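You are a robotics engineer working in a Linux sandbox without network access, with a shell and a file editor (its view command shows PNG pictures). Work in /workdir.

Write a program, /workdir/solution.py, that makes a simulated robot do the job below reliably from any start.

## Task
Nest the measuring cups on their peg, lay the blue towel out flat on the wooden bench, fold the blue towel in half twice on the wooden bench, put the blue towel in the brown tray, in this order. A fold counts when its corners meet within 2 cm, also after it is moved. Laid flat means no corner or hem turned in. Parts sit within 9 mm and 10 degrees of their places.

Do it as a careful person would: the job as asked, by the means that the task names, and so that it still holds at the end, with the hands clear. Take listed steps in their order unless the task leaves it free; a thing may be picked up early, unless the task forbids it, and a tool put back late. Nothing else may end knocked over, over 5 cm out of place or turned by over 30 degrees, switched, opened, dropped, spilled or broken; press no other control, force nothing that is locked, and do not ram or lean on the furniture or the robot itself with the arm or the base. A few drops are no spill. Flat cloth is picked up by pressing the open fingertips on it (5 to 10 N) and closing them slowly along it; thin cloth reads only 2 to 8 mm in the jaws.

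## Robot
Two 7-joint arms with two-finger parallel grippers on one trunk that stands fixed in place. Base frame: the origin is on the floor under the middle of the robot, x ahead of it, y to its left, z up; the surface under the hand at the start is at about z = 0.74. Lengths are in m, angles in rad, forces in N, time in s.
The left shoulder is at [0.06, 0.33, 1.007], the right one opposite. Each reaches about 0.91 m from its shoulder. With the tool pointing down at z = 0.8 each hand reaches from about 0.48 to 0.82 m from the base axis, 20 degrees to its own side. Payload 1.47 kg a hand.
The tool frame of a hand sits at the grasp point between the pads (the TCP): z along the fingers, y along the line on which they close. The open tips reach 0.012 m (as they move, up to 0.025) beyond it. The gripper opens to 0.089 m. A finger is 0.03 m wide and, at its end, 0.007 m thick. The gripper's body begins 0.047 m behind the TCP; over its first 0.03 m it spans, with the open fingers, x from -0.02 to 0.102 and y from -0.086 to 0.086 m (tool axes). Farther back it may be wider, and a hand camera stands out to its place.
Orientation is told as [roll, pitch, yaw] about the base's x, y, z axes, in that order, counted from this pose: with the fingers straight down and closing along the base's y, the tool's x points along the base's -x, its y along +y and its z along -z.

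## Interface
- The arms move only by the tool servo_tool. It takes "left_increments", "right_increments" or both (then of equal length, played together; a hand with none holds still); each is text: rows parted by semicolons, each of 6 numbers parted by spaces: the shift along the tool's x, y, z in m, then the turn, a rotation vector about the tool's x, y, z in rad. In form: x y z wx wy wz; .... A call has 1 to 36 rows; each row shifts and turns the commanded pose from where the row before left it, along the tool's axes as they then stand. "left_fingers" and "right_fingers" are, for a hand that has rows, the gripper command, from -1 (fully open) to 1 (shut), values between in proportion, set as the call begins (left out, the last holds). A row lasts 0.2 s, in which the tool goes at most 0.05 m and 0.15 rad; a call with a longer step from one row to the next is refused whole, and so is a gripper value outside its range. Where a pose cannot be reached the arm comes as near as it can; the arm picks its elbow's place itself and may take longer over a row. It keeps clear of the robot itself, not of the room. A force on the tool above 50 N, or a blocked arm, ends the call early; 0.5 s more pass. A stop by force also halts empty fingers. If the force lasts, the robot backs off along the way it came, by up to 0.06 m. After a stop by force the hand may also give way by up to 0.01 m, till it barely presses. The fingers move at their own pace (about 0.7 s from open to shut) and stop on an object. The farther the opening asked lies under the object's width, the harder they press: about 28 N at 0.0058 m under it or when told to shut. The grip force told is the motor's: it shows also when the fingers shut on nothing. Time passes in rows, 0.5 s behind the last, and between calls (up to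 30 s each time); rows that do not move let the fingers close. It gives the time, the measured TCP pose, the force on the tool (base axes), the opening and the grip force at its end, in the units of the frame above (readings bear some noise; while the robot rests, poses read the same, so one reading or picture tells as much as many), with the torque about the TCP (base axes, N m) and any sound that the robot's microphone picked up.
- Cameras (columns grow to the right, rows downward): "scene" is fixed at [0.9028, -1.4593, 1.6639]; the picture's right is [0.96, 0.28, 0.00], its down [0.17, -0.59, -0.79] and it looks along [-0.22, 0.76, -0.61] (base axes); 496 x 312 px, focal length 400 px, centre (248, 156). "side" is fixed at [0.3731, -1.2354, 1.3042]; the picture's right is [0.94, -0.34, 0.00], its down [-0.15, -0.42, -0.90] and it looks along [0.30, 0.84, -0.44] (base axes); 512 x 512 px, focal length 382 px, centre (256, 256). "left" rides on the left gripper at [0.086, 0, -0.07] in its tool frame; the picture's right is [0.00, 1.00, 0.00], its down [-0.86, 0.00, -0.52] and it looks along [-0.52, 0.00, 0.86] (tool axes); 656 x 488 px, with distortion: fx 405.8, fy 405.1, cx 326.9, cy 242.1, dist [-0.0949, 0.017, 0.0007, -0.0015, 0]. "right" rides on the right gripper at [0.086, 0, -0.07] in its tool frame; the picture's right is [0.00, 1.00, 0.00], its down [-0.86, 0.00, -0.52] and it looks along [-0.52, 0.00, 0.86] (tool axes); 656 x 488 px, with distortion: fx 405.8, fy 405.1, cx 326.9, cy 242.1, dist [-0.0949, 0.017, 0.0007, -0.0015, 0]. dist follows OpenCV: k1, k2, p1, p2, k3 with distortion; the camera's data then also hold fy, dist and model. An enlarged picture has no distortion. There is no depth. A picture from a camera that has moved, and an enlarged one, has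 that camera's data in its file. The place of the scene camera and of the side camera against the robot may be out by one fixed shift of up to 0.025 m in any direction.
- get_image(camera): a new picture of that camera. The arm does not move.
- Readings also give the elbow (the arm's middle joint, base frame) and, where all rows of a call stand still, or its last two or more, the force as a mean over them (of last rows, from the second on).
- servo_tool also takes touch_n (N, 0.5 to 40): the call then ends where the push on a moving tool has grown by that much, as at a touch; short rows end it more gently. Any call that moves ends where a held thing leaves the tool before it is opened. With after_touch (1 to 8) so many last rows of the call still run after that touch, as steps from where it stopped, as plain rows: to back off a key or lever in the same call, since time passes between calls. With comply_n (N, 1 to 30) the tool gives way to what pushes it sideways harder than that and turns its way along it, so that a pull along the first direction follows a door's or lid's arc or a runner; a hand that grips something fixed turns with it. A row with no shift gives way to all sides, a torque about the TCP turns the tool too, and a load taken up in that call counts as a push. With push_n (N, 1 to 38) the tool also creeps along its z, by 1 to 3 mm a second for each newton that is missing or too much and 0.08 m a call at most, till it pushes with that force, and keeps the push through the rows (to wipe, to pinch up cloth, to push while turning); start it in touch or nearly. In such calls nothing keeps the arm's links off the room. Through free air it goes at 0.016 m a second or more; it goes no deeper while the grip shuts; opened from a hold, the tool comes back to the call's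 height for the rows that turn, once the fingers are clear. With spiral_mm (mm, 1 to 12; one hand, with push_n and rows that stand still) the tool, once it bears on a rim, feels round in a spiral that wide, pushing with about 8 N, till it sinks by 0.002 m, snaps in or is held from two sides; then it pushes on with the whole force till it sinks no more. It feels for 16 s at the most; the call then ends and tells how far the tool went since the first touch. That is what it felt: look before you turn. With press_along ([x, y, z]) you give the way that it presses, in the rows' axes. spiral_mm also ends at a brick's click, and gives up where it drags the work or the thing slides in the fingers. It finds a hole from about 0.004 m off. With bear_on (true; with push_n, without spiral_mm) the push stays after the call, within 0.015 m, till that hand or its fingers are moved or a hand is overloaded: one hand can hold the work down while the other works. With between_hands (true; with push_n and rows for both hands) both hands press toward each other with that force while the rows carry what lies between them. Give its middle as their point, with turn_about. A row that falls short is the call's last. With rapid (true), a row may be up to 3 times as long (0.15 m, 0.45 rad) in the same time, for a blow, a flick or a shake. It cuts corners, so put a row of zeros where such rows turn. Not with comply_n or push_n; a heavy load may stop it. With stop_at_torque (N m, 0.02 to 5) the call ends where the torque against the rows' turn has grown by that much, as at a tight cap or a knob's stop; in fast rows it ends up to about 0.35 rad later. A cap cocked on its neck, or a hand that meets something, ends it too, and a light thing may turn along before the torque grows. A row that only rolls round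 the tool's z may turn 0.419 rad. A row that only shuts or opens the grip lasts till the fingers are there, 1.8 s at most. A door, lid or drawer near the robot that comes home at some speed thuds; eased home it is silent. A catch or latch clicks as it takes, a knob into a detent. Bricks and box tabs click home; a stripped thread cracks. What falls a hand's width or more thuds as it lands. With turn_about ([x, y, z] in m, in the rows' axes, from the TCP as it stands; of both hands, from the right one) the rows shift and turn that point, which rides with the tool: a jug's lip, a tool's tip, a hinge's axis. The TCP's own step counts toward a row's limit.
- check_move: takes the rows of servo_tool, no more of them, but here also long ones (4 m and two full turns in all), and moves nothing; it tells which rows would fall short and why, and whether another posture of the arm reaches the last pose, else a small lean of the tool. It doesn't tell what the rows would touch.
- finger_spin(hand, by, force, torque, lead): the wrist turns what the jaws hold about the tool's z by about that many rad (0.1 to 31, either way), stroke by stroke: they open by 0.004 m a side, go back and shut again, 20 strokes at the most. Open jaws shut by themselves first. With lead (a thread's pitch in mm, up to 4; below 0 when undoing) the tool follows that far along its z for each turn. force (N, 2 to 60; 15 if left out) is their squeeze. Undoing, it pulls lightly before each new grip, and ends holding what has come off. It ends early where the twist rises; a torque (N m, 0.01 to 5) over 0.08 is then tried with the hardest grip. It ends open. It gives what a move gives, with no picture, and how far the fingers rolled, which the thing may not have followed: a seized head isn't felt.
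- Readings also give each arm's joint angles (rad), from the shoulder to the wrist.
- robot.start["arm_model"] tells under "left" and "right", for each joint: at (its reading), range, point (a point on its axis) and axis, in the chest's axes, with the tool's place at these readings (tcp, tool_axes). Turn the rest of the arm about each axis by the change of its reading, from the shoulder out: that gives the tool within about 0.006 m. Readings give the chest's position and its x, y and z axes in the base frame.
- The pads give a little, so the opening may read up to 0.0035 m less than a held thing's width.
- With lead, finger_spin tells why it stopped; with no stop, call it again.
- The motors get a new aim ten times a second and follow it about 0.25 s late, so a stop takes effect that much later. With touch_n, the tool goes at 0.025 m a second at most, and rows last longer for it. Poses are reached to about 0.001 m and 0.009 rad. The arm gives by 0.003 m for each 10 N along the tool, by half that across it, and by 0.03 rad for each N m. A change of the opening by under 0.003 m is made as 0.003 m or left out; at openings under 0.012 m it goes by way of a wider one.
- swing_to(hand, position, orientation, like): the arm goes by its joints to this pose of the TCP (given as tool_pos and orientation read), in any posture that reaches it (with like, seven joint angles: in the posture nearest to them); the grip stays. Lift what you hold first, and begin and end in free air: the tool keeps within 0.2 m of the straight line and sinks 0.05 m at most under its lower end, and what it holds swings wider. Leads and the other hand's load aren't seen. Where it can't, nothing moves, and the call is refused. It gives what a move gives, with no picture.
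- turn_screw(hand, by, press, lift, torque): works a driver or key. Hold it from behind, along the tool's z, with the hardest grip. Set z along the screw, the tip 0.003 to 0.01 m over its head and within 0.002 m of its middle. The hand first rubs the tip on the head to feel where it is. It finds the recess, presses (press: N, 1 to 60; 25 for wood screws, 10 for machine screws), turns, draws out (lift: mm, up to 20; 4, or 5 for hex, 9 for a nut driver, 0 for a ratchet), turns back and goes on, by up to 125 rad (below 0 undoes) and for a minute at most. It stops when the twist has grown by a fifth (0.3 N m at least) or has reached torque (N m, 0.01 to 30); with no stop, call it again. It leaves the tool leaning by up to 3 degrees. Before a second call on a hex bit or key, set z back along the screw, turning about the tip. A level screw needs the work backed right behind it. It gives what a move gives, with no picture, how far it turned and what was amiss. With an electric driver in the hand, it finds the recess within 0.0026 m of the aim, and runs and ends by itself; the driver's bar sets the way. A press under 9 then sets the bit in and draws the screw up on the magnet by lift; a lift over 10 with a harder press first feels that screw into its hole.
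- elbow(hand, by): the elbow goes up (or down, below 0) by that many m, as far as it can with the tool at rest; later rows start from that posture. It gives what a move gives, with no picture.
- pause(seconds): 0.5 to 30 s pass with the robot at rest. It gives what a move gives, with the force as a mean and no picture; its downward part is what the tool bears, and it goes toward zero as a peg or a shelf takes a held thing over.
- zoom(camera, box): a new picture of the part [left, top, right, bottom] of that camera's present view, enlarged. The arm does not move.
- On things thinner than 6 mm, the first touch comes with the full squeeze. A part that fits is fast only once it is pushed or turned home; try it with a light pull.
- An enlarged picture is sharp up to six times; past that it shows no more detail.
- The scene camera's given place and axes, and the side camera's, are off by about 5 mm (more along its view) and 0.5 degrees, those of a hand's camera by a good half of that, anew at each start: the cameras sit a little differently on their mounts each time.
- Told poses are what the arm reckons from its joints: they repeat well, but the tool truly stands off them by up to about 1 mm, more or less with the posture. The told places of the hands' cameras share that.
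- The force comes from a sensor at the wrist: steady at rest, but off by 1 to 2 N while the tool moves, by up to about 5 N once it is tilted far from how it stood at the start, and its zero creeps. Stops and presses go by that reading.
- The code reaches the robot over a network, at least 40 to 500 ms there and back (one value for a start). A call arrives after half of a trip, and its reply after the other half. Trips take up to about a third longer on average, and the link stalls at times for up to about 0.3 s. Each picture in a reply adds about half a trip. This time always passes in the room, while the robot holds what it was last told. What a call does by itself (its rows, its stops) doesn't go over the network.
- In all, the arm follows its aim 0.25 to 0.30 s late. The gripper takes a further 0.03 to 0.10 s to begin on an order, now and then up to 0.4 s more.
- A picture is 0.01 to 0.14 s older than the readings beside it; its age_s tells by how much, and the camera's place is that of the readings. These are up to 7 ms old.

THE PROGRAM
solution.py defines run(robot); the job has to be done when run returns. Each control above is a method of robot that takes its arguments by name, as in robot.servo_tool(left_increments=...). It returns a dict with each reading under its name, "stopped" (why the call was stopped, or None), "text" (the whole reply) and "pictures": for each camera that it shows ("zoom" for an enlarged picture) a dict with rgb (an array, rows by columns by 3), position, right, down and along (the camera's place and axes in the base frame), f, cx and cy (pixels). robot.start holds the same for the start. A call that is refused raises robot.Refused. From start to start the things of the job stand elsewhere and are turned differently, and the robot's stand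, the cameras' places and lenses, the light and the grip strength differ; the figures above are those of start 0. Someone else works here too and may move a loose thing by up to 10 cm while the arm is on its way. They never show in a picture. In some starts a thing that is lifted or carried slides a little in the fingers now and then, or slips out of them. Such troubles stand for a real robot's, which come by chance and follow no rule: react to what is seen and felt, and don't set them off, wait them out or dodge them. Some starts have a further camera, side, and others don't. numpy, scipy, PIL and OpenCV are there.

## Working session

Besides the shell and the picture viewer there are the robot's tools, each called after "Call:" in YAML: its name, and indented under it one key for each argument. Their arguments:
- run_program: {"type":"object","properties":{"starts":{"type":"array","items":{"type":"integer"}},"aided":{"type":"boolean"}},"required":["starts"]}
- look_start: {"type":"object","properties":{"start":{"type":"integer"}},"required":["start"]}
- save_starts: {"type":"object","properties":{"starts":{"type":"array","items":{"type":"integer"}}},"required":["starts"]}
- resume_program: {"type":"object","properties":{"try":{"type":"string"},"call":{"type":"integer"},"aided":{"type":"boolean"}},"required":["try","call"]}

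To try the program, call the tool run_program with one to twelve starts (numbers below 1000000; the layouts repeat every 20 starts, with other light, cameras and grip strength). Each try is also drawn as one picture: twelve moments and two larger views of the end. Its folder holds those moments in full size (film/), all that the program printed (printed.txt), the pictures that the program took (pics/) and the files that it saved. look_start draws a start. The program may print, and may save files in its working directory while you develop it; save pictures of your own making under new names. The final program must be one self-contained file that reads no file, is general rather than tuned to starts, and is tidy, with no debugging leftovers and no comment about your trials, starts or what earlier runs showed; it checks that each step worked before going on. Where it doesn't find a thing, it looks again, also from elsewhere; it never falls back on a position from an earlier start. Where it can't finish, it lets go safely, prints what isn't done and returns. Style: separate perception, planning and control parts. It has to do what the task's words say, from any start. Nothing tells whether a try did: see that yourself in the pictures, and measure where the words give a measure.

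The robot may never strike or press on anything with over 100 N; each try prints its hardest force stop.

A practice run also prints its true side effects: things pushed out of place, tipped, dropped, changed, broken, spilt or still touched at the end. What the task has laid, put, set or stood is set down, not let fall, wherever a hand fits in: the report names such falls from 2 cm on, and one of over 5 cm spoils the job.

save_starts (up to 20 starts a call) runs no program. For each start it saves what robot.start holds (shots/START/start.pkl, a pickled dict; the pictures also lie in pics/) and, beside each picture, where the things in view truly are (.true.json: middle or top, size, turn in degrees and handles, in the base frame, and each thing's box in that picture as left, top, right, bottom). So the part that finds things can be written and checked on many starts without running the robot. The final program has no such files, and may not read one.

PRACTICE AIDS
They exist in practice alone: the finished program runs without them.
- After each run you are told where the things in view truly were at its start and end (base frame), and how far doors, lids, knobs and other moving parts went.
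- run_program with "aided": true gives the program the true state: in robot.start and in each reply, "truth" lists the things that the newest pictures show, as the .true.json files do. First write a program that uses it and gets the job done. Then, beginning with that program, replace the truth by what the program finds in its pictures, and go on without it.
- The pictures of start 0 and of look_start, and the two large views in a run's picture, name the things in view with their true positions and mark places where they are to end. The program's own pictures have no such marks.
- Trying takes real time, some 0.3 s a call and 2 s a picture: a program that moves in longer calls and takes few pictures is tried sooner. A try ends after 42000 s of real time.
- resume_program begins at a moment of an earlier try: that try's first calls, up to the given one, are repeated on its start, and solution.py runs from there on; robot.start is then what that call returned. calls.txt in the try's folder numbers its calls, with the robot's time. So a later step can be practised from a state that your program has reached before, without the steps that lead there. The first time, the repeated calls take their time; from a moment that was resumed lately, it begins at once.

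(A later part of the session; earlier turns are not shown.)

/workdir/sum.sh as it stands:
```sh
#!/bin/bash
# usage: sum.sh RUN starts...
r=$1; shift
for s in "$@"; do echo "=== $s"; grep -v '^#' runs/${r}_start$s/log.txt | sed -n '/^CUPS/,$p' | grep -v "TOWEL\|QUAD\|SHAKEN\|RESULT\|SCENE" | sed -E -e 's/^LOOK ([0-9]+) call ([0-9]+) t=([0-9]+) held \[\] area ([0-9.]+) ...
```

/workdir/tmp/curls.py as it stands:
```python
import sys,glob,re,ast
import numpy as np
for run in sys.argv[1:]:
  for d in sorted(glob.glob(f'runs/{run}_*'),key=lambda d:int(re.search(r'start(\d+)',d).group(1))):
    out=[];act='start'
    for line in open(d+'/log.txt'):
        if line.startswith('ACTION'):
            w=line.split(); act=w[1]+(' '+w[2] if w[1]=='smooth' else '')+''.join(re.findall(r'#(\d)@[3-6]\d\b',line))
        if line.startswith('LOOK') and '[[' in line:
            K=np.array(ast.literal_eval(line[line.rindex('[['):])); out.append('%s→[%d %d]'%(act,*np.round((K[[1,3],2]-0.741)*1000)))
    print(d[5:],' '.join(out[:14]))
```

```bash
cd /workdir; python3 tmp/curls.py 041; for s in 52 53 54 55 56 57 58 59 60 61 62 63; do echo "== $s"; grep -h "CURLS\|^RESULT\|^ERR\|ATTEMPT\|FORCED" runs/041_start$s/log.txt | cut -c1-260; done
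```

```text
041_start52 start→[0 0] blind10→[8 0] edge13→[1 0] hem03→[1 7] edge12→[0 12] hem03→[0 -133] smooth far→[0 1] hem2→[-157 3] smooth far→[7 1] hem12→[-14 1] edge3→[4 0] hem03→[0 -141] smooth far→[0 4] smooth near→[0 2]
041_start53 start→[0 0] blind0→[0 0] edge13→[0 0] hem30→[18 -93] smooth far→[10 0] smooth near→[10 0] fold1→[0 2] FORCED→[0 2] hem31→[19 19] blind1→[0 13] edge0→[14 0] hem30→[14 -114] smooth far→[13 0] smooth near→[13 0]
041_start54 start→[17 0] blind10→[0 0] edge→[1 0] hem30→[19 -109] smooth far→[20 0] smooth near→[21 0] hem21→[21 0] hem30→[21 -92] smooth far→[19 0] smooth near→[19 0] edge3→[0 0] hem30→[1 0] blind3→[28 15] edge0→[19 0]
041_start55 start→[0 1] blind20→[0 0] hem30→[10 13] edge32→[12 15] edge2→[1 0] blind→[4 0] blind3→[9 0] edge3→[0 0] edge2→[10 0] hem12→[-88 0] edge0→[0 7] hem03→[1 3] blind→[0 1] hem2→[-128 0]
041_start56 start→[6 0] blind3→[0 0] blind→[8 0] hem03→[0 -117] smooth far→[0 0] smooth near→[0 0] hem12→[-104 7] smooth far→[12 7] smooth near→[10 7] fold1→[14 0] fold2→[21 9] fold2→[21 9] edge1→[8 0] hem→[10 0]
041_start57 start→[13 0] blind0→[0 0] edge3→[0 0] hem0→[29 11] smooth far→[29 11] hem21→[-130 2] smooth far→[-130 2] hem30→[15 -122] smooth far→[15 -122] hem1→[-120 10] smooth far→[0 9] smooth near→[0 9] fold1→[2 0] fold2→[5 1]
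041_start58 start→[0 0] blind10→[0 0] edge1→[0 0] edge0→[3 0] edge1→[2 0] hem0→[0 -19] smooth far→[0 0] smooth near→[0 0] hem21→[0 0] hem30→[0 -42] smooth far→[0 0] edge2→[0 10] hem21→[-113 10] smooth far→[0 10]
041_start59 start→[6 0] blind0→[0 0] edge→[5 0] hem30→[26 -130] smooth far→[17 0] smooth near→[17 0] hem21→[-105 8] smooth far→[0 8] smooth near→[0 8] fold1→[2 0] fold2→[0 2] carry→[0 2] carry→[0 2] carry→[8 10]
041_start60 start→[19 1] blind23→[5 0] edge1→[1 0] hem21→[0 0] edge2→[1 0] hem21→[-132 3] smooth far→[0 3] smooth near→[0 4] fold1→[2 0] fold2→[0 3] carry→[6 9]
041_start61 start→[0 1] blind10→[0 0] edge13→[0 6] hem03→[0 2] edge0→[1 2] edge1→[6 0] edge2→[7 14] hem12→[-113 0] smooth far→[0 0] smooth near→[0 0] fold1→[1 1] fold2→[5 0] carry→[12 6]
041_start62 start→[11 1] blind10→[8 0] edge1→[0 0] blind3→[0 0] blind→[13 0] edge1→[0 0] hem12→[-112 0] smooth far→[2 0] smooth near→[1 0] fold1→[6 2] fold1→[6 2] hem13→[21 12] edge10→[14 4] edge→[0 0]
041_start63 shove→[0 0] blind0→[0 0] hem21→[6 0] trail3→[8 10] edge12→[0 13] edge01→[0 2] edge2→[0 1] hem2→[-107 24] smooth far→[0 18] smooth near→[0 18] hem30→[9 -127] smooth far→[8 0] smooth near→[8 0] fold1→[0 2]
== 52
ATTEMPT 0 lane -0.094 width 0.534 [ 0.481 -0.054] 0.0
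  CURLS [11, 5, 0, 4] call 479  | q1 #1 side 11 top 3 true [5, 8, 11] | q2 #2 side 5 top 5 true [0, 3, 0] | q0 #0 side 0 top 3 true [1, 0, 0] | q3 #3 side 4 top 6 true [2, 4, 0]
ERR fold1 pairs [-4. 10. -9.] [ 2.  6. -2.] max4 341 flat4 341 top 0.755 [[-2, 172, 5], [3, 162, 14], [-2, -170, 6], [1, -164, 4]]
RESULT 1 -> 2 t=970 blue short [11, 9] tray 0.00
ACTION FORCED redo
ATTEMPT 1 lane -0.094 width 0.534 [ 0.481 -0.054] 0.0
  CURLS [9, 8, 2, 0] call 632  | q1 #0 side 9 top 4 true [2, 7, 7] | q2 #3 side 8 top 3 true [3, 3, 4] | q0 #1 side 2 top 4 true [2, 2, 0] | q3 #2 side 0 top 3 true [2, -2, 0]
ERR fold1 pairs [1. 6. 5.] [1. 7. 6.] max4 341 flat4 341 top 0.759 [[1, 170, 11], [0, 164, 6], [-1, -171, 0], [0, -164, 6]]
RESULT 1 -> 2 t=1284 white short [6, 6] tray 0.00
ERR fold2 pairs [  95. -298.    0.] [ -59. -171.    0.] max4 313 flat4 313 top 0.787 [[7, -121, 6], [-88, 177, 6], [70, 58, 0], [11, -113, 0]]
RESULT 2 -> 0 t=1343 white short [11] tray 0.00
ATTEMPT 2 lane -0.094 width 0.534 [ 0.481 -0.054] 0.0
  CURLS [4, 5, 11, 3] call 878  | q1 #2 side 4 top 5 true [1, 5, 0] | q2 #1 side 5 top 4 true [4, 0, 0] | q0 #3 side 11 top 4 true [4, 6, 11] | q3 #0 side 3 top 4 true [0, 2, 0]
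ERR fold1 pairs [ 1. -4. -2.] [ 3. -7. -1.] max4 340 flat4 340 top 0.764 [[1, -169, 0], [-1, -165, 2], [-2, 171, 1], [2, 164, 0]]
RESULT 1 -> 0 t=1793 blue short [9, 11] tray 0.00
ATTEMPT 3 lane -0.094 width 0.534 [ 0.481 -0.054] 0.0
  CURLS [7, 7, 2, 2] call 1049  | q1 #3 side 7 top 5 true [1, 6, 4] | q2 #0 side 7 top 7 true [2, 4, 0] | q0 #2 side 2 top 5 true [3, 2, 0] | q3 #1 side 2 top 5 true [3, 1, 0]
ERR fold1 pairs [ 1. -2.  1.] [ 0. -2.  5.] max4 336 flat4 336 top 0.748 [[0, -168, 2], [-1, -166, 1], [0, 168, 1], [0, 166, 6]]
RESULT 1 -> 2 t=2131 white short [7, 8] tray 0.00
ERR fold2 pairs [17. -8.  0.] [7. 0. 5.] max4 19 flat4 19 top 0.768 [[9, -3, 0], [-8, 6, 0], [-3, -2, 5], [4, -2, 10]]
RESULT 2 -> 3 t=2187 white short [12] tray 0.00
ERR tray pairs [ -9. -13.   0.] [ 0. -8.  2.] max4 16 flat4 16 top 0.764 [[-4, -6, 6], [5, 7, 6], [-1, 4, 12], [-1, -4, 14]]
RESULT 3 -> 4 t=2221 white short [10] tray 1.00
== 53
ATTEMPT 0 lane -0.102 width 0.450 [ 0.481 -0.082] 0.0
  CURLS [6, 2, 4, 10] call 174  | q1 #3 side 6 top 8 true [1, 6, 0] | q2 #0 side 2 top 4 true [1, 1, 0] | q0 #2 side 4 top 1 true [3, 1, 3] | q3 #1 side 10 top 2 true [1, 5, 10]
ERR fold1 pairs [ 0. -6.  2.] [ 0. -8.  2.] max4 342 flat4 342 top 0.748 [[-2, -170, 2], [-2, -164, 0], [2, 172, 0], [2, 164, 2]]
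RESULT 1 -> 2 t=353 white short [11, 4] tray 0.00
ACTION FORCED redo
ATTEMPT 1 lane -0.102 width 0.450 [ 0.481 -0.082] 0.0
  CURLS [5, 1, 8, 13] call 300  | q1 #3 side 5 top 5 true [-1, 6, 0] | q2 #0 side 1 top 4 true [-1, 1, 0] | q0 #2 side 8 top 4 true [4, 4, 4] | q3 #1 side 13 top 4 true [4, 6, 13]
ERR fold1 pairs [-1. -3.  2.] [-2. -3.  4.] max4 338 flat4 338 top 0.749 [[-1, -169, 2], [0, -166, 0], [2, 169, 0], [0, 166, 4]]
RESULT 1 -> 2 t=633 white short [5, 6] tray 0.00
ERR fold2 pairs [13. -5. -2.] [ 9. -1.  9.] max4 16 flat4 14 top 0.759 [[6, -3, 0], [-7, 2, 2], [-4, 1, 3], [5, 0, 12]]
RESULT 2 -> 3 t=689 white short [10] tray 0.00
ERR tray pairs [ -4. -10.  -3.] [-1. -6.  4.] max4 12 flat4 11 top 0.762 [[-3, -6, 6], [1, 4, 9], [2, 4, 10], [1, -2, 14]]
RESULT 3 -> 4 t=722 white short [7] tray 1.00
== 54
ATTEMPT 0 lane 0.032 width 0.430 [0.481 0.042] 0.0
  CURLS [3, 4, 2, 16] call 176  | q1 #3 side 3 top 4 true [2, 4, 0] | q2 #0 side 4 top 8 true [4, 1, 0] | q0 #2 side 2 top 2 true [-1, 4, 0] | q3 #1 side 16 top 3 true [7, 6, 21]
  CURLS [1, 4, 6, 16] call 229  | q1 #3 side 1 top 2 true [1, 2, 0] | q2 #0 side 4 top 8 true [3, 2, 0] | q0 #2 side 6 top 5 true [2, 5, 0] | q3 #1 side 16 top 5 true [5, 8, 19]
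  CURLS [7, 13, 18, 0] call 478  | q1 #0 side 7 top 7 true [2, 7, 0] | q2 #3 side 13 top 11 true [8, 5, 11] | q0 #1 side 18 top 16 true [17, 23, 0] | q3 #2 side 0 top 1 true [0, -4, 1]
ERR fold1 pairs [-13.  18.   5.] [ 4.  7. 14.] max4 337 flat4 337 top 0.755 [[-3, 171, 8], [10, 153, 3], [-5, -166, 0], [-1, -159, 14]]
RESULT 1 -> 2 t=985 white short [6, 4] tray 0.00
ERR fold2 pairs [-18.  -1.  -5.] [41. 45. -3.] max4 61 flat4 61 top 0.777 [[-15, -2, 11], [3, -1, 16], [-15, -22, 3], [26, 24, 0]]
RESULT 2 -> 0 t=1050 white short [20] tray 0.00
ATTEMPT 1 lane 0.032 width 0.430 [0.481 0.042] 0.0
  CURLS [6, 2, 22, 0] call 835  | q1 #2 side 6 top 6 true [2, 8, 0] | q2 #1 side 2 top 4 true [2, -3, 0] | q0 #3 side 22 top 12 true [13, 18, 20] | q3 #0 side 0 top 3 true [-1, -1, 0]
  CURLS [6, 2, 5, 19] call 876  | q1 #3 side 6 top 4 true [2, 7, 0] | q2 #0 side 2 top 6 true [2, 1, 0] | q0 #2 side 5 top 4 true [1, 6, 0] | q3 #1 side 19 top 7 true [11, 7, 22]
  CURLS [8, 1, 6, 21] call 915  | q1 #3 side 8 top 6 true [0, 10, 0] | q2 #0 side 1 top 4 true [1, -1, 1] | q0 #2 side 6 top 4 true [3, 5, 0] | q3 #1 side 21 top 11 true [17, 11, 23]
  CURLS [7, 1, 5, 21] call 979  | q1 #3 side 7 top 6 true [1, 8, 0] | q2 #0 side 1 top 5 true [1, 1, 1] | q0 #2 side 5 top 4 true [2, 5, 0] | q3 #1 side 21 top 11 true [17, 11, 22]
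  CURLS [4, 2, 14, 1] call 1020  | q1 #2 side 4 top 5 true [1, 5, 0] | q2 #1 side 2 top 5 true [2, -2, 0] | q0 #3 side 14 top 4 true [3, 10, 12] | q3 #0 side 1 top 5 true [1, -1, 0]
ERR fold1 pairs [ 0. -4. -2.] [-1. -3. -4.] max4 339 flat4 339 top 0.75 [[1, -170, 0], [1, -166, 2], [-1, 169, 4], [-2, 166, 0]]
RESULT 1 -> 2 t=2109 blue short [5, 12] tray 0.00
ERR fold2 pairs [-4. -6.  2.] [11. 28.  1.] max4 32 flat4 32 top 0.761 [[-3, -10, 2], [1, -4, 0], [-5, -7, 3], [6, 21, 4]]
RESULT 2 -> 3 t=2166 blue short [12] tray 0.00
ERR tray pairs [-2.  1.  1.] [28.  8. -6.] max4 30 flat4 29 top 0.77 [[-6, 6, 8], [-4, 5, 7], [-9, -9, 15], [19, -1, 9]]
RESULT 3 -> 4 t=2200 blue short [15] tray 1.00
== 55
ATTEMPT 0 lane -0.017 width 0.449 [0.478 0.003] 0.0
  CURLS [13, 2, 6, 6] call 471  | q1 #1 side 13 top 5 true [6, 10, 12] | q2 #2 side 2 top 5 true [2, 2, 4] | q0 #0 side 6 top 3 true [2, 4, 4] | q3 #3 side 6 top 8 true [2, 6, 0]
ERR fold1 pairs [ -8.  10. -15.] [ 0.  7. -2.] max4 339 flat4 339 top 0.756 [[-2, 170, 0], [6, 160, 15], [-2, -169, 6], [-2, -162, 4]]
RESULT 1 -> 2 t=993 blue short [13, 11] tray 0.00
ERR fold2 pairs [-15.  -8. -17.] [-7.  4.  0.] max4 25 flat4 17 top 0.762 [[-6, -4, 4], [9, 4, 21], [2, -2, 0], [-5, 2, 0]]
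RESULT 2 -> 0 t=1052 blue short [19] tray 0.00
ATTEMPT 1 lane -0.017 width 0.449 [0.478 0.003] 0.0
  CURLS [10, 4, 7, 10] call 607  | q1 #1 side 10 top 4 true [6, 5, 9] | q2 #2 side 4 top 7 true [4, 1, 3] | q0 #0 side 7 top 3 true [0, 7, 3] | q3 #3 side 10 top 10 true [-3, 10, 1]
ERR fold1 pairs [ -3.   8. -11.] [ 1.  8. -3.] max4 341 flat4 341 top 0.752 [[0, 170, 0], [3, 163, 11], [-2, -170, 7], [-1, -162, 4]]
RESULT 1 -> 2 t=1287 blue short [11, 8] tray 0.00
ERR fold2 pairs [ -9.  -2. -12.] [-7.  8.  0.] max4 19 flat4 11 top 0.762 [[-4, -3, 4], [5, -1, 16], [4, -3, 0], [-3, 6, 0]]
RESULT 2 -> 3 t=1341 blue short [13] tray 0.00
ERR tray pairs [ -4.   5. -11.] [7. 6. 0.] max4 17 flat4 9 top 0.763 [[-3, 3, 11], [1, -2, 22], [-3, -3, 6], [4, 3, 6]]
RESULT 3 -> 4 t=1380 blue short [10] tray 0.96
== 56
ATTEMPT 0 lane -0.082 width 0.435 [ 0.481 -0.072] 0.0
  CURLS [9, 5, 4, 8] call 218  | q1 #1 side 9 top 4 true [4, 7, 10] | q2 #2 side 5 top 4 true [0, 4, 0] | q0 #0 side 4 top 6 true [4, 1, 0] | q3 #3 side 8 top 4 true [4, 2, 7]
ERR fold1 pairs [ -3.   3. -11.] [-1. -2. -3.] max4 334 flat4 334 top 0.755 [[1, 167, 3], [4, 164, 14], [-2, -165, 3], [-3, -167, 0]]
RESULT 1 -> 2 t=459 blue short [10, 7] tray 0.00
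ERR fold2 pairs [ -5. -11. -12.] [-7.  2.  9.] max4 26 flat4 16 top 0.762 [[-5, -1, 9], [0, 10, 21], [6, -5, 0], [-1, -3, 9]]
RESULT 2 -> 0 t=512 blue short [17] tray 0.00
ATTEMPT 1 lane -0.082 width 0.435 [ 0.481 -0.072] 0.0
  CURLS [6, 5, 2, 12] call 355  | q1 #3 side 6 top 3 true [2, 3, 7] | q2 #0 side 5 top 5 true [1, 2, 0] | q0 #2 side 2 top 3 true [1, 1, 1] | q3 #1 side 12 top 6 true [6, 6, 9]
ERR fold1 pairs [-2. -5.  2.] [ 1. -6.  8.] max4 340 flat4 340 top 0.749 [[-1, -170, 2], [1, -165, 0], [0, 170, 0], [1, 164, 8]]
RESULT 1 -> 2 t=748 white short [3, 6] tray 0.00
ERR fold2 pairs [  2.  -9. -13.] [ 50. -14.  12.] max4 53 flat4 53 top 0.769 [[12, -10, 0], [10, -1, 13], [-36, 12, 0], [14, -2, 12]]
RESULT 2 -> 0 t=826 white short [30] tray 0.00
ATTEMPT 2 lane -0.082 width 0.435 [ 0.481 -0.072] 0.0
  CURLS [7, 6, 3, 13] call 607  | q1 #3 side 7 top 4 true [3, 3, 7] | q2 #0 side 6 top 5 true [1, 3, 1] | q0 #2 side 3 top 3 true [0, 3, 3] | q3 #1 side 13 top 4 true [7, 4, 12]
ERR fold1 pairs [ 0. -5.  3.] [ 4. -5. 11.] max4 339 flat4 339 top 0.752 [[-2, -169, 3], [-2, -164, 0], [-1, 170, 0], [4, 164, 11]]
RESULT 1 -> 2 t=1290 white short [4, 4] tray 0.00
ERR fold2 pairs [12. -9. -2.] [14.  3. 13.] max4 20 flat4 15 top 0.761 [[6, -7, 0], [-6, 3, 2], [-7, 1, 4], [7, 4, 17]]
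RESULT 2 -> 3 t=1348 white short [14] tray 0.00
ERR tray pairs [-8. -5. -3.] [  0. -19.  10.] max4 22 flat4 19 top 0.766 [[-5, 1, 6], [3, 6, 9], [1, 7, 11], [1, -12, 21]]
RESULT 3 -> 4 t=1384 white short [20] tray 1.00
== 57
ATTEMPT 0 lane -0.060 width 0.447 [ 0.481 -0.04 ] 0.0
  CURLS [4, 3, 8, 3] call 248  | q1 #2 side 4 top 5 true [3, 1, 3] | q2 #1 side 3 top 7 true [4, 2, 0] | q0 #3 side 8 top 3 true [-1, 6, 9] | q3 #0 side 3 top 3 true [3, -2, 2]
ERR fold1 pairs [-1. -4. -2.] [-1. -1. -5.] max4 339 flat4 339 top 0.751 [[1, -170, 0], [2, -166, 2], [-1, 169, 5], [-2, 168, 0]]
RESULT 1 -> 2 t=519 blue short [8, 13] tray 0.00
ERR fold2 pairs [-44. -22.  -5.] [ -8.   2. -15.] max4 51 flat4 51 top 0.762 [[-12, -5, 0], [32, 17, 5], [-6, -7, 16], [-14, -5, 1]]
RESULT 2 -> 3 t=570 blue short [13] tray 0.00
ERR tray pairs [-1.  2.  2.] [ 3.  6. -9.] max4 13 flat4 7 top 0.762 [[0, 1, 8], [1, -1, 6], [-3, -3, 18], [0, 3, 9]]
RESULT 3 -> 4 t=604 blue short [10] tray 1.00
ACTION FORCED redo
ATTEMPT 1 lane -0.060 width 0.447 [ 0.481 -0.04 ] 0.0
== 58
ATTEMPT 0 lane -0.069 width 0.418 [ 0.481 -0.064] 0.0
  CURLS [3, 4, 8, 6] call 317  | q1 #2 side 3 top 6 true [3, 2, 0] | q2 #1 side 4 top 5 true [-1, 5, 0] | q0 #3 side 8 top 2 true [3, 2, 10] | q3 #0 side 6 top 5 true [2, 5, 1]
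ERR fold1 pairs [ 1. -5. -2.] [-1. -4. -1.] max4 339 flat4 339 top 0.748 [[1, -170, 0], [0, -165, 2], [0, 169, 1], [-1, 165, 0]]
RESULT 1 -> 2 t=675 blue short [11, 11] tray 0.00
ERR fold2 pairs [ 2. -4. -2.] [-2. -3. -1.] max4 334 flat4 334 top 0.787 [[3, -167, 0], [1, -163, 2], [-1, 167, 1], [-3, 164, 0]]
RESULT 2 -> 0 t=730 blue short [30] tray 0.00
ATTEMPT 1 lane -0.069 width 0.418 [ 0.481 -0.064] 0.0
  CURLS [3, 5, 9, 4] call 415  | q1 #2 side 3 top 6 true [2, 2, 0] | q2 #1 side 5 top 5 true [0, 6, 0] | q0 #3 side 9 top 4 true [4, 3, 9] | q3 #0 side 4 top 4 true [1, 2, 0]
ERR fold1 pairs [-1. -5. -2.] [-3. -2. -1.] max4 340 flat4 340 top 0.748 [[-1, -171, 0], [0, -166, 2], [2, 169, 1], [-1, 167, 0]]
RESULT 1 -> 2 t=863 blue short [10, 11] tray 0.00
ERR fold2 pairs [-10.  -2.   1.] [-4.  2. -4.] max4 12 flat4 12 top 0.756 [[-3, -1, 1], [7, 1, 0], [-1, -1, 5], [-5, 1, 1]]
RESULT 2 -> 3 t=923 blue short [9] tray 0.00
ERR tray pairs [-2.  4.  2.] [ 0.  4. -2.] max4 5 flat4 4 top 0.764 [[-2, 2, 8], [1, -2, 6], [1, -2, 11], [1, 2, 9]]
RESULT 3 -> 4 t=958 blue short [8] tray 1.00
== 59
ATTEMPT 0 lane -0.067 width 0.446 [ 0.532 -0.047] 0.0
  CURLS [5, 4, 0, 16] call 178  | q1 #3 side 5 top 5 true [2, 5, 0] | q2 #0 side 4 top 3 true [2, 2, 0] | q0 #2 side 0 top 3 true [0, -2, 0] | q3 #1 side 16 top 10 true [11, 12, 17]
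  CURLS [6, 6, 9, 3] call 219  | q1 #2 side 6 top 5 true [6, 2, 0] | q2 #1 side 6 top 5 true [4, 3, 0] | q0 #3 side 9 top 6 true [2, 5, 8] | q3 #0 side 3 top 1 true [-4, 1, 3]
ERR fold1 pairs [-1. -6. -2.] [-1. -2. -2.] max4 339 flat4 339 top 0.749 [[-1, -170, 0], [0, -164, 2], [1, 168, 2], [0, 166, 0]]
RESULT 1 -> 2 t=495 blue short [10, 11] tray 0.00
ERR fold2 pairs [-2. -8.  1.] [-3.  4. -4.] max4 12 flat4 10 top 0.753 [[0, -2, 1], [2, 6, 0], [1, -4, 6], [-2, 0, 2]]
RESULT 2 -> 3 t=553 blue short [11] tray 0.00
ERR tray pairs [-1. -9.  1.] [-6.  1. -4.] max4 10 flat4 9 top 0.758 [[-1, -3, 1], [0, 6, 0], [3, -2, 6], [-3, -1, 2]]
RESULT 3 -> 3 t=583 blue short [8] tray 0.00
ERR tray pairs [-1.  5.  2.] [14. 28. -3.] max4 31 flat4 31 top 0.771 [[1, 8, 10], [2, 3, 8], [-9, -19, 13], [5, 9, 10]]
RESULT 3 -> 0 t=623 blue short [26] tray 0.97
ATTEMPT 1 lane -0.067 width 0.446 [ 0.532 -0.047] 0.0
  CURLS [13, 8, 0, 4] call 471  | q1 #1 side 13 top 8 true [6, 9, 9] | q2 #2 side 8 top 7 true [4, 6, 0] | q0 #0 side 0 top 3 true [-1, 0, 0] | q3 #3 side 4 top 5 true [1, 3, 0]
ERR fold1 pairs [-4. 11. -9.] [-2.  2. -1.] max4 339 flat4 339 top 0.753 [[-2, 172, 3], [3, 161, 12], [1, -167, 6], [-2, -165, 5]]
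RESULT 1 -> 2 t=1044 blue short [14, 9] tray 0.00
ERR fold2 pairs [-15.  -9. -12.] [-9.  4.  0.] max4 56 flat4 53 top 0.761 [[11, -15, 5], [26, -6, 17], [-15, 9, 0], [-24, 13, 0]]
RESULT 2 -> 0 t=1096 blue short [30] tray 0.00
ATTEMPT 2 lane -0.067 width 0.446 [ 0.532 -0.047] 0.0
  CURLS [5, 6, 4, 7] call 651  | q1 #2 side 5 top 6 true [4, 3, 0] | q2 #1 side 6 top 4 true [4, 3, 0] | q0 #3 side 4 top 2 true [1, 0, 8] | q3 #0 side 7 top 3 true [-3, 5, 6]
ERR fold1 pairs [ 2. -5. -1.] [-1. -3. -5.] max4 338 flat4 338 top 0.749 [[3, -169, 0], [1, -164, 1], [-1, 168, 5], [-2, 166, 0]]
RESULT 1 -> 2 t=1425 blue short [8, 11] tray 0.00
ERR fold2 pairs [-1. -5.  2.] [ 0.  2. -6.] max4 14 flat4 11 top 0.755 [[0, 1, 2], [1, 6, 0], [0, -5, 9], [0, -3, 3]]
RESULT 2 -> 3 t=1487 blue short [8] tray 0.00
ERR tray pairs [-1.  0.  2.] [ 1.  2. -7.] max4 11 flat4 5 top 0.76 [[2, 1, 9], [3, 1, 7], [-3, -2, 17], [-2, 1, 10]]
RESULT 3 -> 4 t=1528 blue short [8] tray 1.00
== 60
ATTEMPT 0 lane -0.152 width 0.521 [ 0.532 -0.112] 0.0
  CURLS [1, 2, 5, 4] call 209  | q1 #2 side 1 top 6 true [0, 2, 0] | q2 #1 side 2 top 5 true [-1, 3, 0] | q0 #3 side 5 top 3 true [-1, 4, 4] | q3 #0 side 4 top 3 true [3, 1, 0]
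ERR fold1 pairs [ 0. -5. -2.] [-1. -2. -1.] max4 339 flat4 339 top 0.747 [[0, -170, 0], [0, -165, 2], [0, 169, 1], [-1, 167, 0]]
RESULT 1 -> 2 t=416 blue short [7, 10] tray 0.00
ERR fold2 pairs [-6. -5.  2.] [-5.  5.  0.] max4 10 flat4 9 top 0.756 [[-1, -2, 2], [5, 4, 0], [1, -4, 3], [-4, 2, 3]]
RESULT 2 -> 3 t=474 blue short [11] tray 0.00
ERR tray pairs [-3.  3.  2.] [3. 4. 0.] max4 5 flat4 5 top 0.762 [[-1, 1, 8], [2, -2, 6], [-2, -2, 9], [1, 2, 9]]
RESULT 3 -> 4 t=509 blue short [7] tray 1.00
== 61
ATTEMPT 0 lane -0.048 width 0.448 [ 0.532 -0.028] 0.0
  CURLS [2, 0, 5, 5] call 257  | q1 #1 side 2 top 5 true [0, 3, 0] | q2 #2 side 0 top 4 true [-3, 2, 0] | q0 #0 side 5 top 4 true [2, 4, 0] | q3 #3 side 5 top 3 true [3, -1, 0]
ERR fold1 pairs [2. 5. 0.] [ 0.  4. -2.] max4 341 flat4 341 top 0.748 [[2, 171, 1], [-1, 166, 1], [-1, -170, 3], [-1, -166, 1]]
RESULT 1 -> 2 t=510 blue short [10, 9] tray 0.00
ERR fold2 pairs [-9.  1. -1.] [-10.   3.   0.] max4 12 flat4 10 top 0.761 [[-4, 0, 4], [5, -1, 5], [5, -1, 0], [-5, 2, 0]]
RESULT 2 -> 3 t=568 blue short [14] tray 0.00
ERR tray pairs [ 1.  7. -2.] [6. 5. 0.] max4 9 flat4 8 top 0.761 [[1, 4, 10], [0, -4, 12], [-3, -3, 6], [3, 3, 6]]
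RESULT 3 -> 4 t=603 blue short [10] tray 1.00
== 62
ATTEMPT 0 lane -0.088 width 0.412 [ 0.484 -0.088] 0.0
  CURLS [12, 4, 2, 0] call 261  | q1 #1 side 12 top 8 true [5, 10, 1] | q2 #2 side 4 top 2 true [3, 1, 1] | q0 #0 side 2 top 4 true [1, 2, 0] | q3 #3 side 0 top 5 true [2, -1, 0]
ERR fold1 pairs [ 0.  5. -2.] [ 3.  4. -3.] max4 339 flat4 339 top 0.762 [[0, 170, 4], [0, 165, 6], [-2, -169, 5], [1, -165, 2]]
RESULT 1 -> 0 t=533 blue short [10, 8] tray 0.00
ATTEMPT 1 lane -0.088 width 0.412 [ 0.484 -0.088] 0.0
  CURLS [8, 10, 2, 1] call 541  | q1 #2 side 8 top 5 true [5, 5, 0] | q2 #1 side 10 top 6 true [11, 0, 4] | q0 #3 side 2 top 1 true [-3, 2, 1] | q3 #0 side 1 top 3 true [-2, 0, 5]
ERR fold1 pairs [-2. -5. -6.] [-1. -5. -1.] max4 342 flat4 342 top 0.752 [[1, -171, 0], [3, -166, 6], [-1, 171, 1], [-2, 166, 0]]
RESULT 1 -> 2 t=1108 blue short [8, 13] tray 0.00
ERR fold2 pairs [-6. -4.  2.] [-4.  4. -2.] max4 14 flat4 14 top 0.766 [[-2, 3, 2], [5, 7, 0], [1, -7, 5], [-4, -3, 3]]
RESULT 2 -> 0 t=1160 blue short [8] tray 0.00
ATTEMPT 2 lane -0.088 width 0.412 [ 0.484 -0.088] 0.0
== 63
ATTEMPT 0 lane -0.161 width 0.405 [ 0.532 -0.161] 0.0
  CURLS [2, 8, 16, 5] call 274  | q1 #2 side 2 top 4 true [2, -2, 0] | q2 #1 side 8 top 6 true [5, 4, 0] | q0 #3 side 16 top 4 true [5, 6, 18] | q3 #0 side 5 top 2 true [-1, 3, 2]
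  CURLS [4, 9, 0, 10] call 318  | q1 #3 side 4 top 7 true [4, 1, 0] | q2 #0 side 9 top 6 true [7, 3, 1] | q0 #2 side 0 top 1 true [-1, -3, 0] | q3 #1 side 10 top 4 true [2, 7, 8]
ERR fold1 pairs [ 1. -3.  3.] [-1. -5.  2.] max4 340 flat4 340 top 0.749 [[0, -170, 3], [-1, -166, 0], [1, 170, 0], [0, 166, 2]]
RESULT 1 -> 2 t=740 white short [6, 8] tray 0.00
ERR fold2 pairs [ 18. -13.  -6.] [11.  0. -1.] max4 23 flat4 22 top 0.763 [[9, -4, 0], [-9, 9, 6], [-6, -3, 6], [5, -3, 5]]
RESULT 2 -> 3 t=806 white short [12] tray 0.00
ERR tray pairs [-15. -10.  -4.] [ 2. -6.  1.] max4 18 flat4 18 top 0.763 [[-8, -7, 6], [7, 3, 10], [0, 6, 11], [2, 0, 12]]
RESULT 3 -> 4 t=847 white short [12] tray 1.00
```

```bash
cd /workdir; ./sum.sh 041 57 62 | cut -c1-200
```

```text
=== 57
CUPS True TRAY [ 0.431 -0.433] -0.291 None ATTEMPT 0 lane -0.060 width 0.447 [ 0.481 -0.04 ] 0.0
L1 c98 t154 open 0.28  blind 0.82 f [-1, -1] lean [np.float64(0.0), np.float64(0.0)] P 0.0052/0.0032 [17.6, 6.4] S0.331
L2 c121 t207 open 0.47  edge -0.24 f [1, 1] lean [np.float64(0.0), np.float64(0.0)] P 0.0032/0.0028 [27.5, 5.2] S0.261
L3 c142 t251 open 0.5  hem -0.82 f [1, 1] lean [np.float64(0.0), np.float64(0.0)] P 0.0028/0.002 [9.9, 11.4] S0.274   COVER 1.00 False call 158
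L4 c162 t291 open 0.79  smooth far [array([142.,  23.]), array([148., -17.])]   NO WAY {'left': array([0.517, 0.065, 0.857])/array([ 0.507, -0.149,  0.857])
L5 c164 t293 open 0.79  hem -0.29 f [-1, -1] lean [np.float64(0.0), np.float64(0.0)] P 0.0028/0.0028 [5.6, 6.8] S0.275   COVER 1.00 True call 179
L6 c183 t334 open 0.62  smooth far [array([179.,  21.]), array([177., -19.])]   NO WAY {'left': array([0.482, 0.054, 0.857])/array([ 0.485, -0.168,  0.857])
L7 c185 t336 open 0.62  hem -0.42 f [-1, -1] lean [np.float64(0.0), np.float64(0.0)] P 0.0052/0.0032 [27.9, 6.9] S0.254   COVER 1.00 False call 201
L8 c205 t379 open 0.64  smooth far [array([154.,  32.]), array([157.,  -8.])]   NO WAY {'left': array([0.496, 0.086, 0.857])/array([ 0.514, -0.135,  0.857])
L9 c207 t382 open 0.64  hem -0.35 f [-1, -1] lean [np.float64(0.0), np.float64(0.0)] P 0.0043/0.0024 [28.3, 27.8] S0.258   COVER 1.00 True call 222
L10 c226 t420 open 0.74  smooth far [array([150.,  -0.]), array([167.,  16.])]
L11 c235 t445 open 0.99   CORNERS [[3, -1, 2], [4, 3, 0], [3, 0, 1], [-3, 6, 9]] near [1, 2] flat True  smooth near [array([-5., -1.]), array([-5.,  0.])]
L12 c242 t460 open 1.0   CORNERS [[3, -2, 2], [4, 2, 0], [3, 1, 3], [-1, 6, 9]] near [1, 2] flat True   CURLS [4, 3, 8, 3] call 248    q1 #2 side 4 top 5 true [3, 1, 3]   q2 #1 side 3 top 7 true [4, 2
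L13 c272 t519 open 0.5 ERR fold1 pairs [-1. -4. -2.] [-1. -1. -5.] max4 339 flat4 339 top 0.751 [[1, -170, 0], [2, -166, 2], [-1, 169, 5], [-2, 168, 0]]  fold2   M before y [-170, -166, 169, 168] x [-
L14 c302 t570 open 0.26 ERR fold2 pairs [-44. -22.  -5.] [ -8.   2. -15.] max4 51 flat4 51 top 0.762 [[-12, -5, 0], [32, 17, 5], [-6, -7, 16], [-14, -5, 1]] TRAY [ 0.431 -0.433] -0.291 None  carry [ 0
L15 c322 t604 open 0.26 ERR tray pairs [-1.  2.  2.] [ 3.  6. -9.] max4 13 flat4 7 top 0.762 [[0, 1, 8], [1, -1, 6], [-3, -3, 18], [0, 3, 9]]  FORCED redo ATTEMPT 1 lane -0.060 width 0.447 [ 0.481 -0.
L16 c326 t612 open 0.26  edge 1.34 f [1, 1] lean [np.float64(0.3), np.float64(0.0)] P 0.0/0.0069 [0.0, 14.9]
L17 c342 t645 open 0.25  blind 1.40 f [-1, -1] lean [np.float64(0.3), np.float64(0.0)] P 0.0028/0.0043 [7.1, 28.9] S0.193
L18 c363 t694 open 0.27  edge -0.11 f [-1, -1] lean [np.float64(0.0), np.float64(0.0)] P 0.0028/0.0132 [4.5, 27.9] S0.173
L19 c384 t741 open 0.25  edge -0.07 f [-1, -1] lean [np.float64(0.0), np.float64(0.0)] P 0.0028/0.0071 [11.8, 22.7] S0.188
L20 c405 t790 open 0.24  edge -0.02 f [-1, -1] lean [np.float64(0.0), np.float64(0.0)] P 0.0028/0.0069 [9.5, 19.0] S0.202
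L21 c426 t837 open 0.24  edge -0.12 f [-1, -1] lean [np.float64(0.0), np.float64(0.0)] P 0.0036/0.0127 [28.0, 28.2] S0.189
L22 c447 t881 open 0.24  edge -0.10 f [-1, -1] lean [np.float64(0.0), np.float64(0.0)] P 0.0032/0.0071 [6.2, 25.8] S0.213
L23 c468 t928 open 0.22  edge -0.09 f [-1, -1] lean [np.float64(0.0), np.float64(0.0)] P 0.0028/0.0069 [8.5, 16.0] S0.192
L24 c489 t974 open 0.22  edge -0.12 f [-1, -1] lean [np.float64(0.0), np.float64(0.0)] P 0.0028/0.0071 [8.0, 20.3] S0.192
L25 c510 t1021 open 0.22  edge -0.12 f [-1, -1] lean [np.float64(0.0), np.float64(0.0)] P 0.0028/0.008 [10.5, 19.9] S0.167
L26 c531 t1064 open 0.21  edge 0.04 f [-1, -1] lean [np.float64(0.0), np.float64(0.0)] P 0.0028/0.008 [13.3, 18.4] S0.168
L27 c552 t1112 open 0.21  edge 0.13 f [-1, -1] lean [np.float64(0.0), np.float64(0.0)] P 0.006/0.0076 [21.1, 24.8] S0.143
L28 c573 t1159 open 0.19  edge 0.10 f [-1, -1] lean [np.float64(0.0), np.float64(0.0)] P 0.006/0.0084 [15.4, 17.7] S0.17
L29 c594 t1200 open 0.18  edge -0.07 f [-1, -1] lean [np.float64(0.0), np.float64(0.0)] P 0.0048/0.0136 [28.2, 27.9] S0.159
L30 c615 t1243 open 0.18  blind 0.75 f [-1, -1] lean [np.float64(0.0), np.float64(0.0)] P 0.0041/0.0104 [27.8, 24.8] S0.152
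L31 c636 t1288 open 0.19  edge 0.17 f [-1, -1] lean [np.float64(0.0), np.float64(0.0)] P 0.0041/0.0108 [10.0, 23.6] S0.195
L32 c657 t1336 open 0.16  edge 0.02 f [-1, -1] lean [np.float64(0.0), np.float64(0.0)] P 0.0036/0.0148 [6.5, 27.7] S0.166
L33 c678 t1384 open 0.16  blind 0.87 f [-1, -1] lean [np.float64(0.0), np.float64(0.0)] P 0.006/0.0104 [18.1, 27.7] S0.154
L34 c699 t1426 open 0.17  edge 0.40 f [-1, -1] lean [np.float64(0.0), np.float64(0.0)] P 0.0043/0.0108 [28.1, 26.9] S0.165
L35 c720 t1471 open 0.18  blind 0.77 f [-1, -1] lean [np.float64(0.0), np.float64(0.0)] P 0.0043/0.0125 [28.2, 24.9] S0.164
L36 c741 t1513 open 0.17  blind 1.22 f [-1, -1] lean [np.float64(0.0), np.float64(0.0)] P 0.0048/0.012 [27.6, 27.5] S0.159
L37 c762 t1558 open 0.17  blind 1.03 f [-1, -1] lean [np.float64(0.0), np.float64(0.0)] P 0.0056/0.0125 [18.5, 28.3] S0.154
L38 c783 t1602 open 0.16  blind 1.17 f [-1, -1] lean [np.float64(0.0), np.float64(0.0)] P 0.006/0.012 [14.9, 27.4] S0.161
L39 c804 t1644 open 0.15  blind 1.25 f [-1, -1] lean [np.float64(0.0), np.float64(0.0)] P 0.012/0.0048 [23.8, 19.2] S0.127
L40 c825 t1686 open 0.21  edge 0.26 f [1, 1] lean [np.float64(0.0), np.float64(0.0)] P 0.0036/0.0032 [7.3, 6.6] S0.223
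L41 c846 t1732 open 0.3  edge 0.13 f [-1, -1] lean [np.float64(0.0), np.float64(0.0)] P 0.0036/0.0032 [27.7, 27.7] S0.165
L42 c867 t1775 open 0.41  edge -0.13 f [-1, -1] lean [np.float64(0.0), np.float64(0.0)] P 0.0032/0.0032 [27.7, 27.9] S0.182
L43 c888 t1816 open 0.38  edge -0.08 f [-1, -1] lean [np.float64(0.0), np.float64(0.0)] P 0.0043/0.0036 [28.0, 28.1] S0.174
L44 c909 t1860 open 0.35  hem -0.21 f [-1, -1] lean [np.float64(0.0), np.float64(0.0)] P 0.0028/0.0028 [6.3, 14.4] S0.296   COVER 1.00 False call 925
L45 c929 t1901 open 0.73  smooth far [array([163.,   1.]), array([166., -11.])] END ('lay the towel flat', 'fold the towel in half', 'fold it in half again', 'put the towel in the tray') t=1920 

=== 62
CUPS True TRAY [ 0.422 -0.416] -0.071 None ATTEMPT 0 lane -0.088 width 0.412 [ 0.484 -0.088] 0.0
L1 c113 t175 open 0.27  blind 0.82 f [-1, -1] lean [np.float64(0.0), np.float64(0.0)] P 0.0036/0.0052 [28.0, 4.6] S0.335
L2 c135 t223 open 0.42  edge 0.23 f [1, 1] lean [np.float64(0.0), np.float64(0.0)] P 0.0048/0.0032 [3.3, 4.8]
L3 c155 t261 open 0.39  blind 0.61 f [1, 1] lean [np.float64(0.0), np.float64(0.0)] P 0.0028/0.0024 [6.3, 4.3] S0.327
L4 c176 t306 open 0.64  blind 0.68 f [-1, -1] lean [np.float64(0.0), np.float64(0.0)] P 0.002/0.0024 [27.6, 27.6] S0.249
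L5 c197 t346 open 0.77  edge -0.17 f [1, 1] lean [np.float64(0.0), np.float64(0.0)] P 0.0024/0.0024 [3.2, 7.1] S0.308
L6 c218 t391 open 0.74  hem -0.87 f [1, 1] lean [np.float64(0.0), np.float64(0.0)] P 0.002/0.0028 [11.8, 6.2] S0.296   COVER 1.00 True call 233
L7 c239 t437 open 0.79  smooth far [array([151.,  10.]), array([148.,   3.])]
L8 c248 t460 open 1.0   CORNERS [[1, 1, 0], [7, 10, 2], [5, 1, 2], [1, -2, 0]] near [1, 2] flat True  smooth near [array([-5., -2.]), array([-5.,  2.])]
L9 c255 t475 open 1.0   CORNERS [[1, 2, 0], [5, 10, 1], [3, 1, 1], [2, -1, 0]] near [1, 2] flat True   CURLS [12, 4, 2, 0] call 261    q1 #1 side 12 top 8 true [5, 10, 1]   q2 #2 side 4 top 2 true [3,
L10 c285 t533 open 0.5 ERR fold1 pairs [ 0.  5. -2.] [ 3.  4. -3.] max4 339 flat4 339 top 0.762 [[0, 170, 4], [0, 165, 6], [-2, -169, 5], [1, -165, 2]] ATTEMPT 1 lane -0.088 width 0.412 [ 0.484 -0.088
L11 c287 t536 open 0.5  hem -0.94 f [1, 1] lean [np.float64(0.0), np.float64(0.0)] P 0.0028/0.0044 [4.6, 3.4] S0.298
L12 c309 t577 open 0.29  edge 0.23 f [-1, -1] lean [np.float64(0.0), np.float64(0.0)] P 0.0044/0.002 [3.3, 28.5] S0.273
L13 c330 t622 open 0.6  edge -0.19 f [-1, -1] lean [np.float64(0.0), np.float64(0.0)] P 0.002/0.0104 [27.8, 27.9] S0.242
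L14 c351 t669 open 0.49  edge -0.23 f [-1, -1] lean [np.float64(0.0), np.float64(0.0)] P 0.0028/0.0112 [27.7, 25.2] S0.234
L15 c372 t710 open 0.46  edge -0.22 f [1, 1] lean [np.float64(0.0), np.float64(0.0)] P 0.0076/0.0032 [10.4, 4.4] S0.272
L16 c393 t754 open 0.67  hem -0.91 f [1, 1] lean [np.float64(0.0), np.float64(0.0)] P 0.0/0.0032 [22.9, 2.8]
L17 c407 t781 open 0.67  edge -0.23 f [1, 1] lean [np.float64(0.0), np.float64(0.0)] P 0.006/0.0024 [22.4, 28.2] S0.23
L18 c428 t821 open 0.65  edge -0.14 f [1, 1] lean [np.float64(0.0), np.float64(0.0)] P 0.0072/0.0032 [11.3, 28.0] S0.276
L19 c449 t863 open 0.63  hem -0.93 f [1, 1] lean [np.float64(0.0), np.float64(0.0)] P 0.0028/0.002 [12.5, 4.8] S0.298   COVER 1.00 True call 466
L20 c472 t910 open 0.85  smooth far [array([118.,  17.]), array([116.,  11.])]
L21 c479 t927 open 0.99   CORNERS [[4, 7, 0], [6, 1, 0], [2, 7, 12], [-2, 6, -4]] near [0, 3] flat False  edge -0.20 f [1, 1] lean [np.float64(0.0), np.float64(0.0)] P 0.0028/0.0024 [10.9, 4.9] S0.261
L22 c500 t968 open 0.64  hem -0.41 f [-1, -1] lean [np.float64(0.0), np.float64(0.0)] P 0.0028/0.0032 [5.0, 7.2] S0.296   COVER 1.00 True call 515
L23 c519 t1008 open 0.75  smooth far [array([169.,  -6.]), array([157.,  -2.])]
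L24 c528 t1032 open 1.0   CORNERS [[-3, 0, 4], [11, -1, 4], [6, 4, 0], [-4, 1, 1]] near [1, 2] flat True  smooth near [array([-4., -2.]), array([-6.,  2.])]
L25 c535 t1047 open 1.0   CORNERS [[-2, 0, 5], [11, 0, 4], [5, 5, 0], [-3, 2, 1]] near [1, 2] flat True   CURLS [8, 10, 2, 1] call 541    q1 #2 side 8 top 5 true [5, 5, 0]   q2 #1 side 10 top 6 true [
L26 c567 t1108 open 0.51 ERR fold1 pairs [-2. -5. -6.] [-1. -5. -1.] max4 342 flat4 342 top 0.752 [[1, -171, 0], [3, -166, 6], [-1, 171, 1], [-2, 166, 0]]  fold2   M before y [-174, -169, 168, 163] x 
L27 c597 t1160 open 0.26 ERR fold2 pairs [-6. -4.  2.] [-4.  4. -2.] max4 14 flat4 14 top 0.766 [[-2, 3, 2], [5, 7, 0], [1, -7, 5], [-4, -3, 3]] ATTEMPT 2 lane -0.088 width 0.412 [ 0.484 -0.088] 0.0
L28 c599 t1162 open 0.26  edge -0.18 f [1, 1] lean [np.float64(0.0), np.float64(0.0)] P 0.0064/0.0032 [11.3, 28.0] S0.193
L29 c620 t1208 open 0.43  hem -0.48 f [-1, -1] lean [np.float64(0.0), np.float64(0.0)] P 0.002/0.0024 [4.5, 27.6] S0.296
L30 c640 t1249 open 0.45  hem -0.43 f [-1, -1] lean [np.float64(0.0), np.float64(0.0)] P 0.0/0.0 [23.0, 22.4]
L31 c655 t1272 open 0.45  edge -0.08 f [-1, -1] lean [np.float64(0.0), np.float64(0.0)] P 0.004/0.0024 [27.9, 28.0] S0.189
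L32 c676 t1315 open 0.59  edge -0.19 f [1, 1] lean [np.float64(0.0), np.float64(0.0)] P 0.0028/0.0028 [3.5, 8.0] S0.25
L33 c697 t1361 open 0.71  hem -0.94 f [1, 1] lean [np.float64(0.0), np.float64(0.0)] P 0.0028/0.0016 [6.5, 27.9] S0.291   COVER 1.00 True call 712
L34 c716 t1402 open 0.8  smooth far [array([137.,  -1.]), array([135.,  -0.])]
L35 c725 t1425 open 0.99   CORNERS [[11, 14, 10], [5, 4, 3], [2, -2, 0], [-15, 7, -1]] near [0, 3] flat False  smooth near [array([6., 5.]), array([-16.,  -3.])]
L36 c732 t1439 open 0.99   CORNERS [[18, -15, 4], [5, 9, 3], [1, 0, 0], [-36, 12, -28]] near [0, 3] flat False  hem -0.94 f [-1, -1] lean [np.float64(0.0), np.float64(0.0)] P 0.0024/0.0024 [27.8, 7.5]
L37 c751 t1479 open 0.77  smooth far [array([156.,   2.]), array([157.,   6.])]
L38 c758 t1497 open 0.95   CORNERS [[3, 17, 0], [3, 6, 0], [0, 3, 0], [-3, -2, 0]] near [1, 2] flat False  hem -0.43 f [-1, -1] lean [np.float64(0.0), np.float64(0.0)] P 0.0024/0.002 [28.4, 27.8] S0.2
L39 c777 t1535 open 0.76  smooth far [array([167.,  10.]), array([155.,  10.])]
L40 c784 t1553 open 0.99   CORNERS [[-8, -54, 9], [2, 25, 3], [2, 2, 0], [4, 4, -1]] near [0, 3] flat False  edge -0.22 f [1, 1] lean [np.float64(0.0), np.float64(0.0)] P 0.0024/0.0032 [8.4, 3.8] S0.2
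L41 c805 t1597 open 0.7  hem -0.93 f [1, 1] lean [np.float64(0.0), np.float64(0.0)] P 0.0032/0.0024 [3.1, 9.3] S0.295   COVER 1.00 True call 821
L42 c825 t1642 open 0.78  smooth far [array([154., -14.]), array([152., -12.])]
L43 c834 t1664 open 1.0   CORNERS [[0, -1, 1], [-8, 12, -23], [14, 11, 28], [7, 7, 13]] near [1, 2] flat False  hem -0.93 f [-1, -1] lean [np.float64(0.0), np.float64(0.0)] P 0.0028/0.002 [2.8, 27.7] 
L44 c853 t1703 open 0.77  smooth far [array([153.,  -1.]), array([155.,   2.])]
L45 c860 t1721 open 0.95   CORNERS [[9, 2, -2], [-2, 3, 0], [2, 13, 1], [-19, 2, 0]] near [0, 3] flat False  hem -0.42 f [-1, -1] lean [np.float64(0.0), np.float64(0.0)] P 0.0028/0.002 [7.4, 27.6] S0.
L46 c879 t1761 open 0.77  smooth far [array([168.,  -6.]), array([162.,  -3.])]
L47 c886 t1779 open 1.0   CORNERS [[-1, 1, 0], [-4, 8, -8], [12, 11, 30], [5, 8, 10]] near [1, 2] flat False  edge -0.24 f [-1, -1] lean [np.float64(0.0), np.float64(0.0)] P 0.002/0.0028 [27.3, 5.0] S
L48 c907 t1824 open 0.67  hem -0.89 f [1, 1] lean [np.float64(0.0), np.float64(0.0)] P 0.0016/0.004 [27.9, 7.4] S0.267   COVER 1.00 True call 922
L49 c926 t1864 open 0.67  smooth far [array([153.,  19.]), array([161., -22.])]   NO WAY {'left': array([0.512, 0.013, 0.857])/array([ 0.502, -0.214,  0.857])
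L50 c928 t1866 open 0.67  hem -0.38 f [-1, -1] lean [np.float64(0.0), np.float64(0.0)] P 0.002/0.0052 [27.9, 28.2] S0.265   COVER 1.00 True call 943
L51 c947 t1900 open 0.71  smooth far [array([181., -42.]), array([171., -26.])]
L52 c957 t1926 open 0.92   CORNERS [[-1, 2, 0], [29, 45, 14], [-12, 63, 10], [-8, 10, 0]] near [1, 2] flat False  edge -0.25 f [-1, -1] lean [np.float64(0.0), np.float64(0.0)] P 0.002/0.0032 [27.9, 3.
L53 c978 t1972 open 0.67  edge -0.23 f [-1, -1] lean [np.float64(0.0), np.float64(0.0)] P 0.0036/0.0028 [3.7, 9.2] S0.258
L54 c999 t2017 open 0.56  hem -0.95 f [1, 1] lean [np.float64(0.0), np.float64(0.0)] P 0.002/0.0024 [27.8, 28.2] S0.296   COVER 1.00 False call 1015
L55 c1021 t2060 open 0.79  smooth far [array([144.,  10.]), array([146.,  10.])]
L56 c1028 t2077 open 0.95   CORNERS [[24, 0, -9], [1, 6, 5], [4, 6, 0], [-23, -37, 9]] near [0, 3] flat False  edge -0.24 f [1, 1] lean [np.float64(0.0), np.float64(0.0)] P 0.0024/0.0024 [7.3, 6.7] S0
L57 c1049 t2123 open 0.67  hem -0.45 f [-1, -1] lean [np.float64(0.0), np.float64(0.0)] P 0.0028/0.0028 [5.7, 4.7] S0.296   COVER 1.00 True call 1065 END ('lay the towel flat', 'fold the towel in half
```

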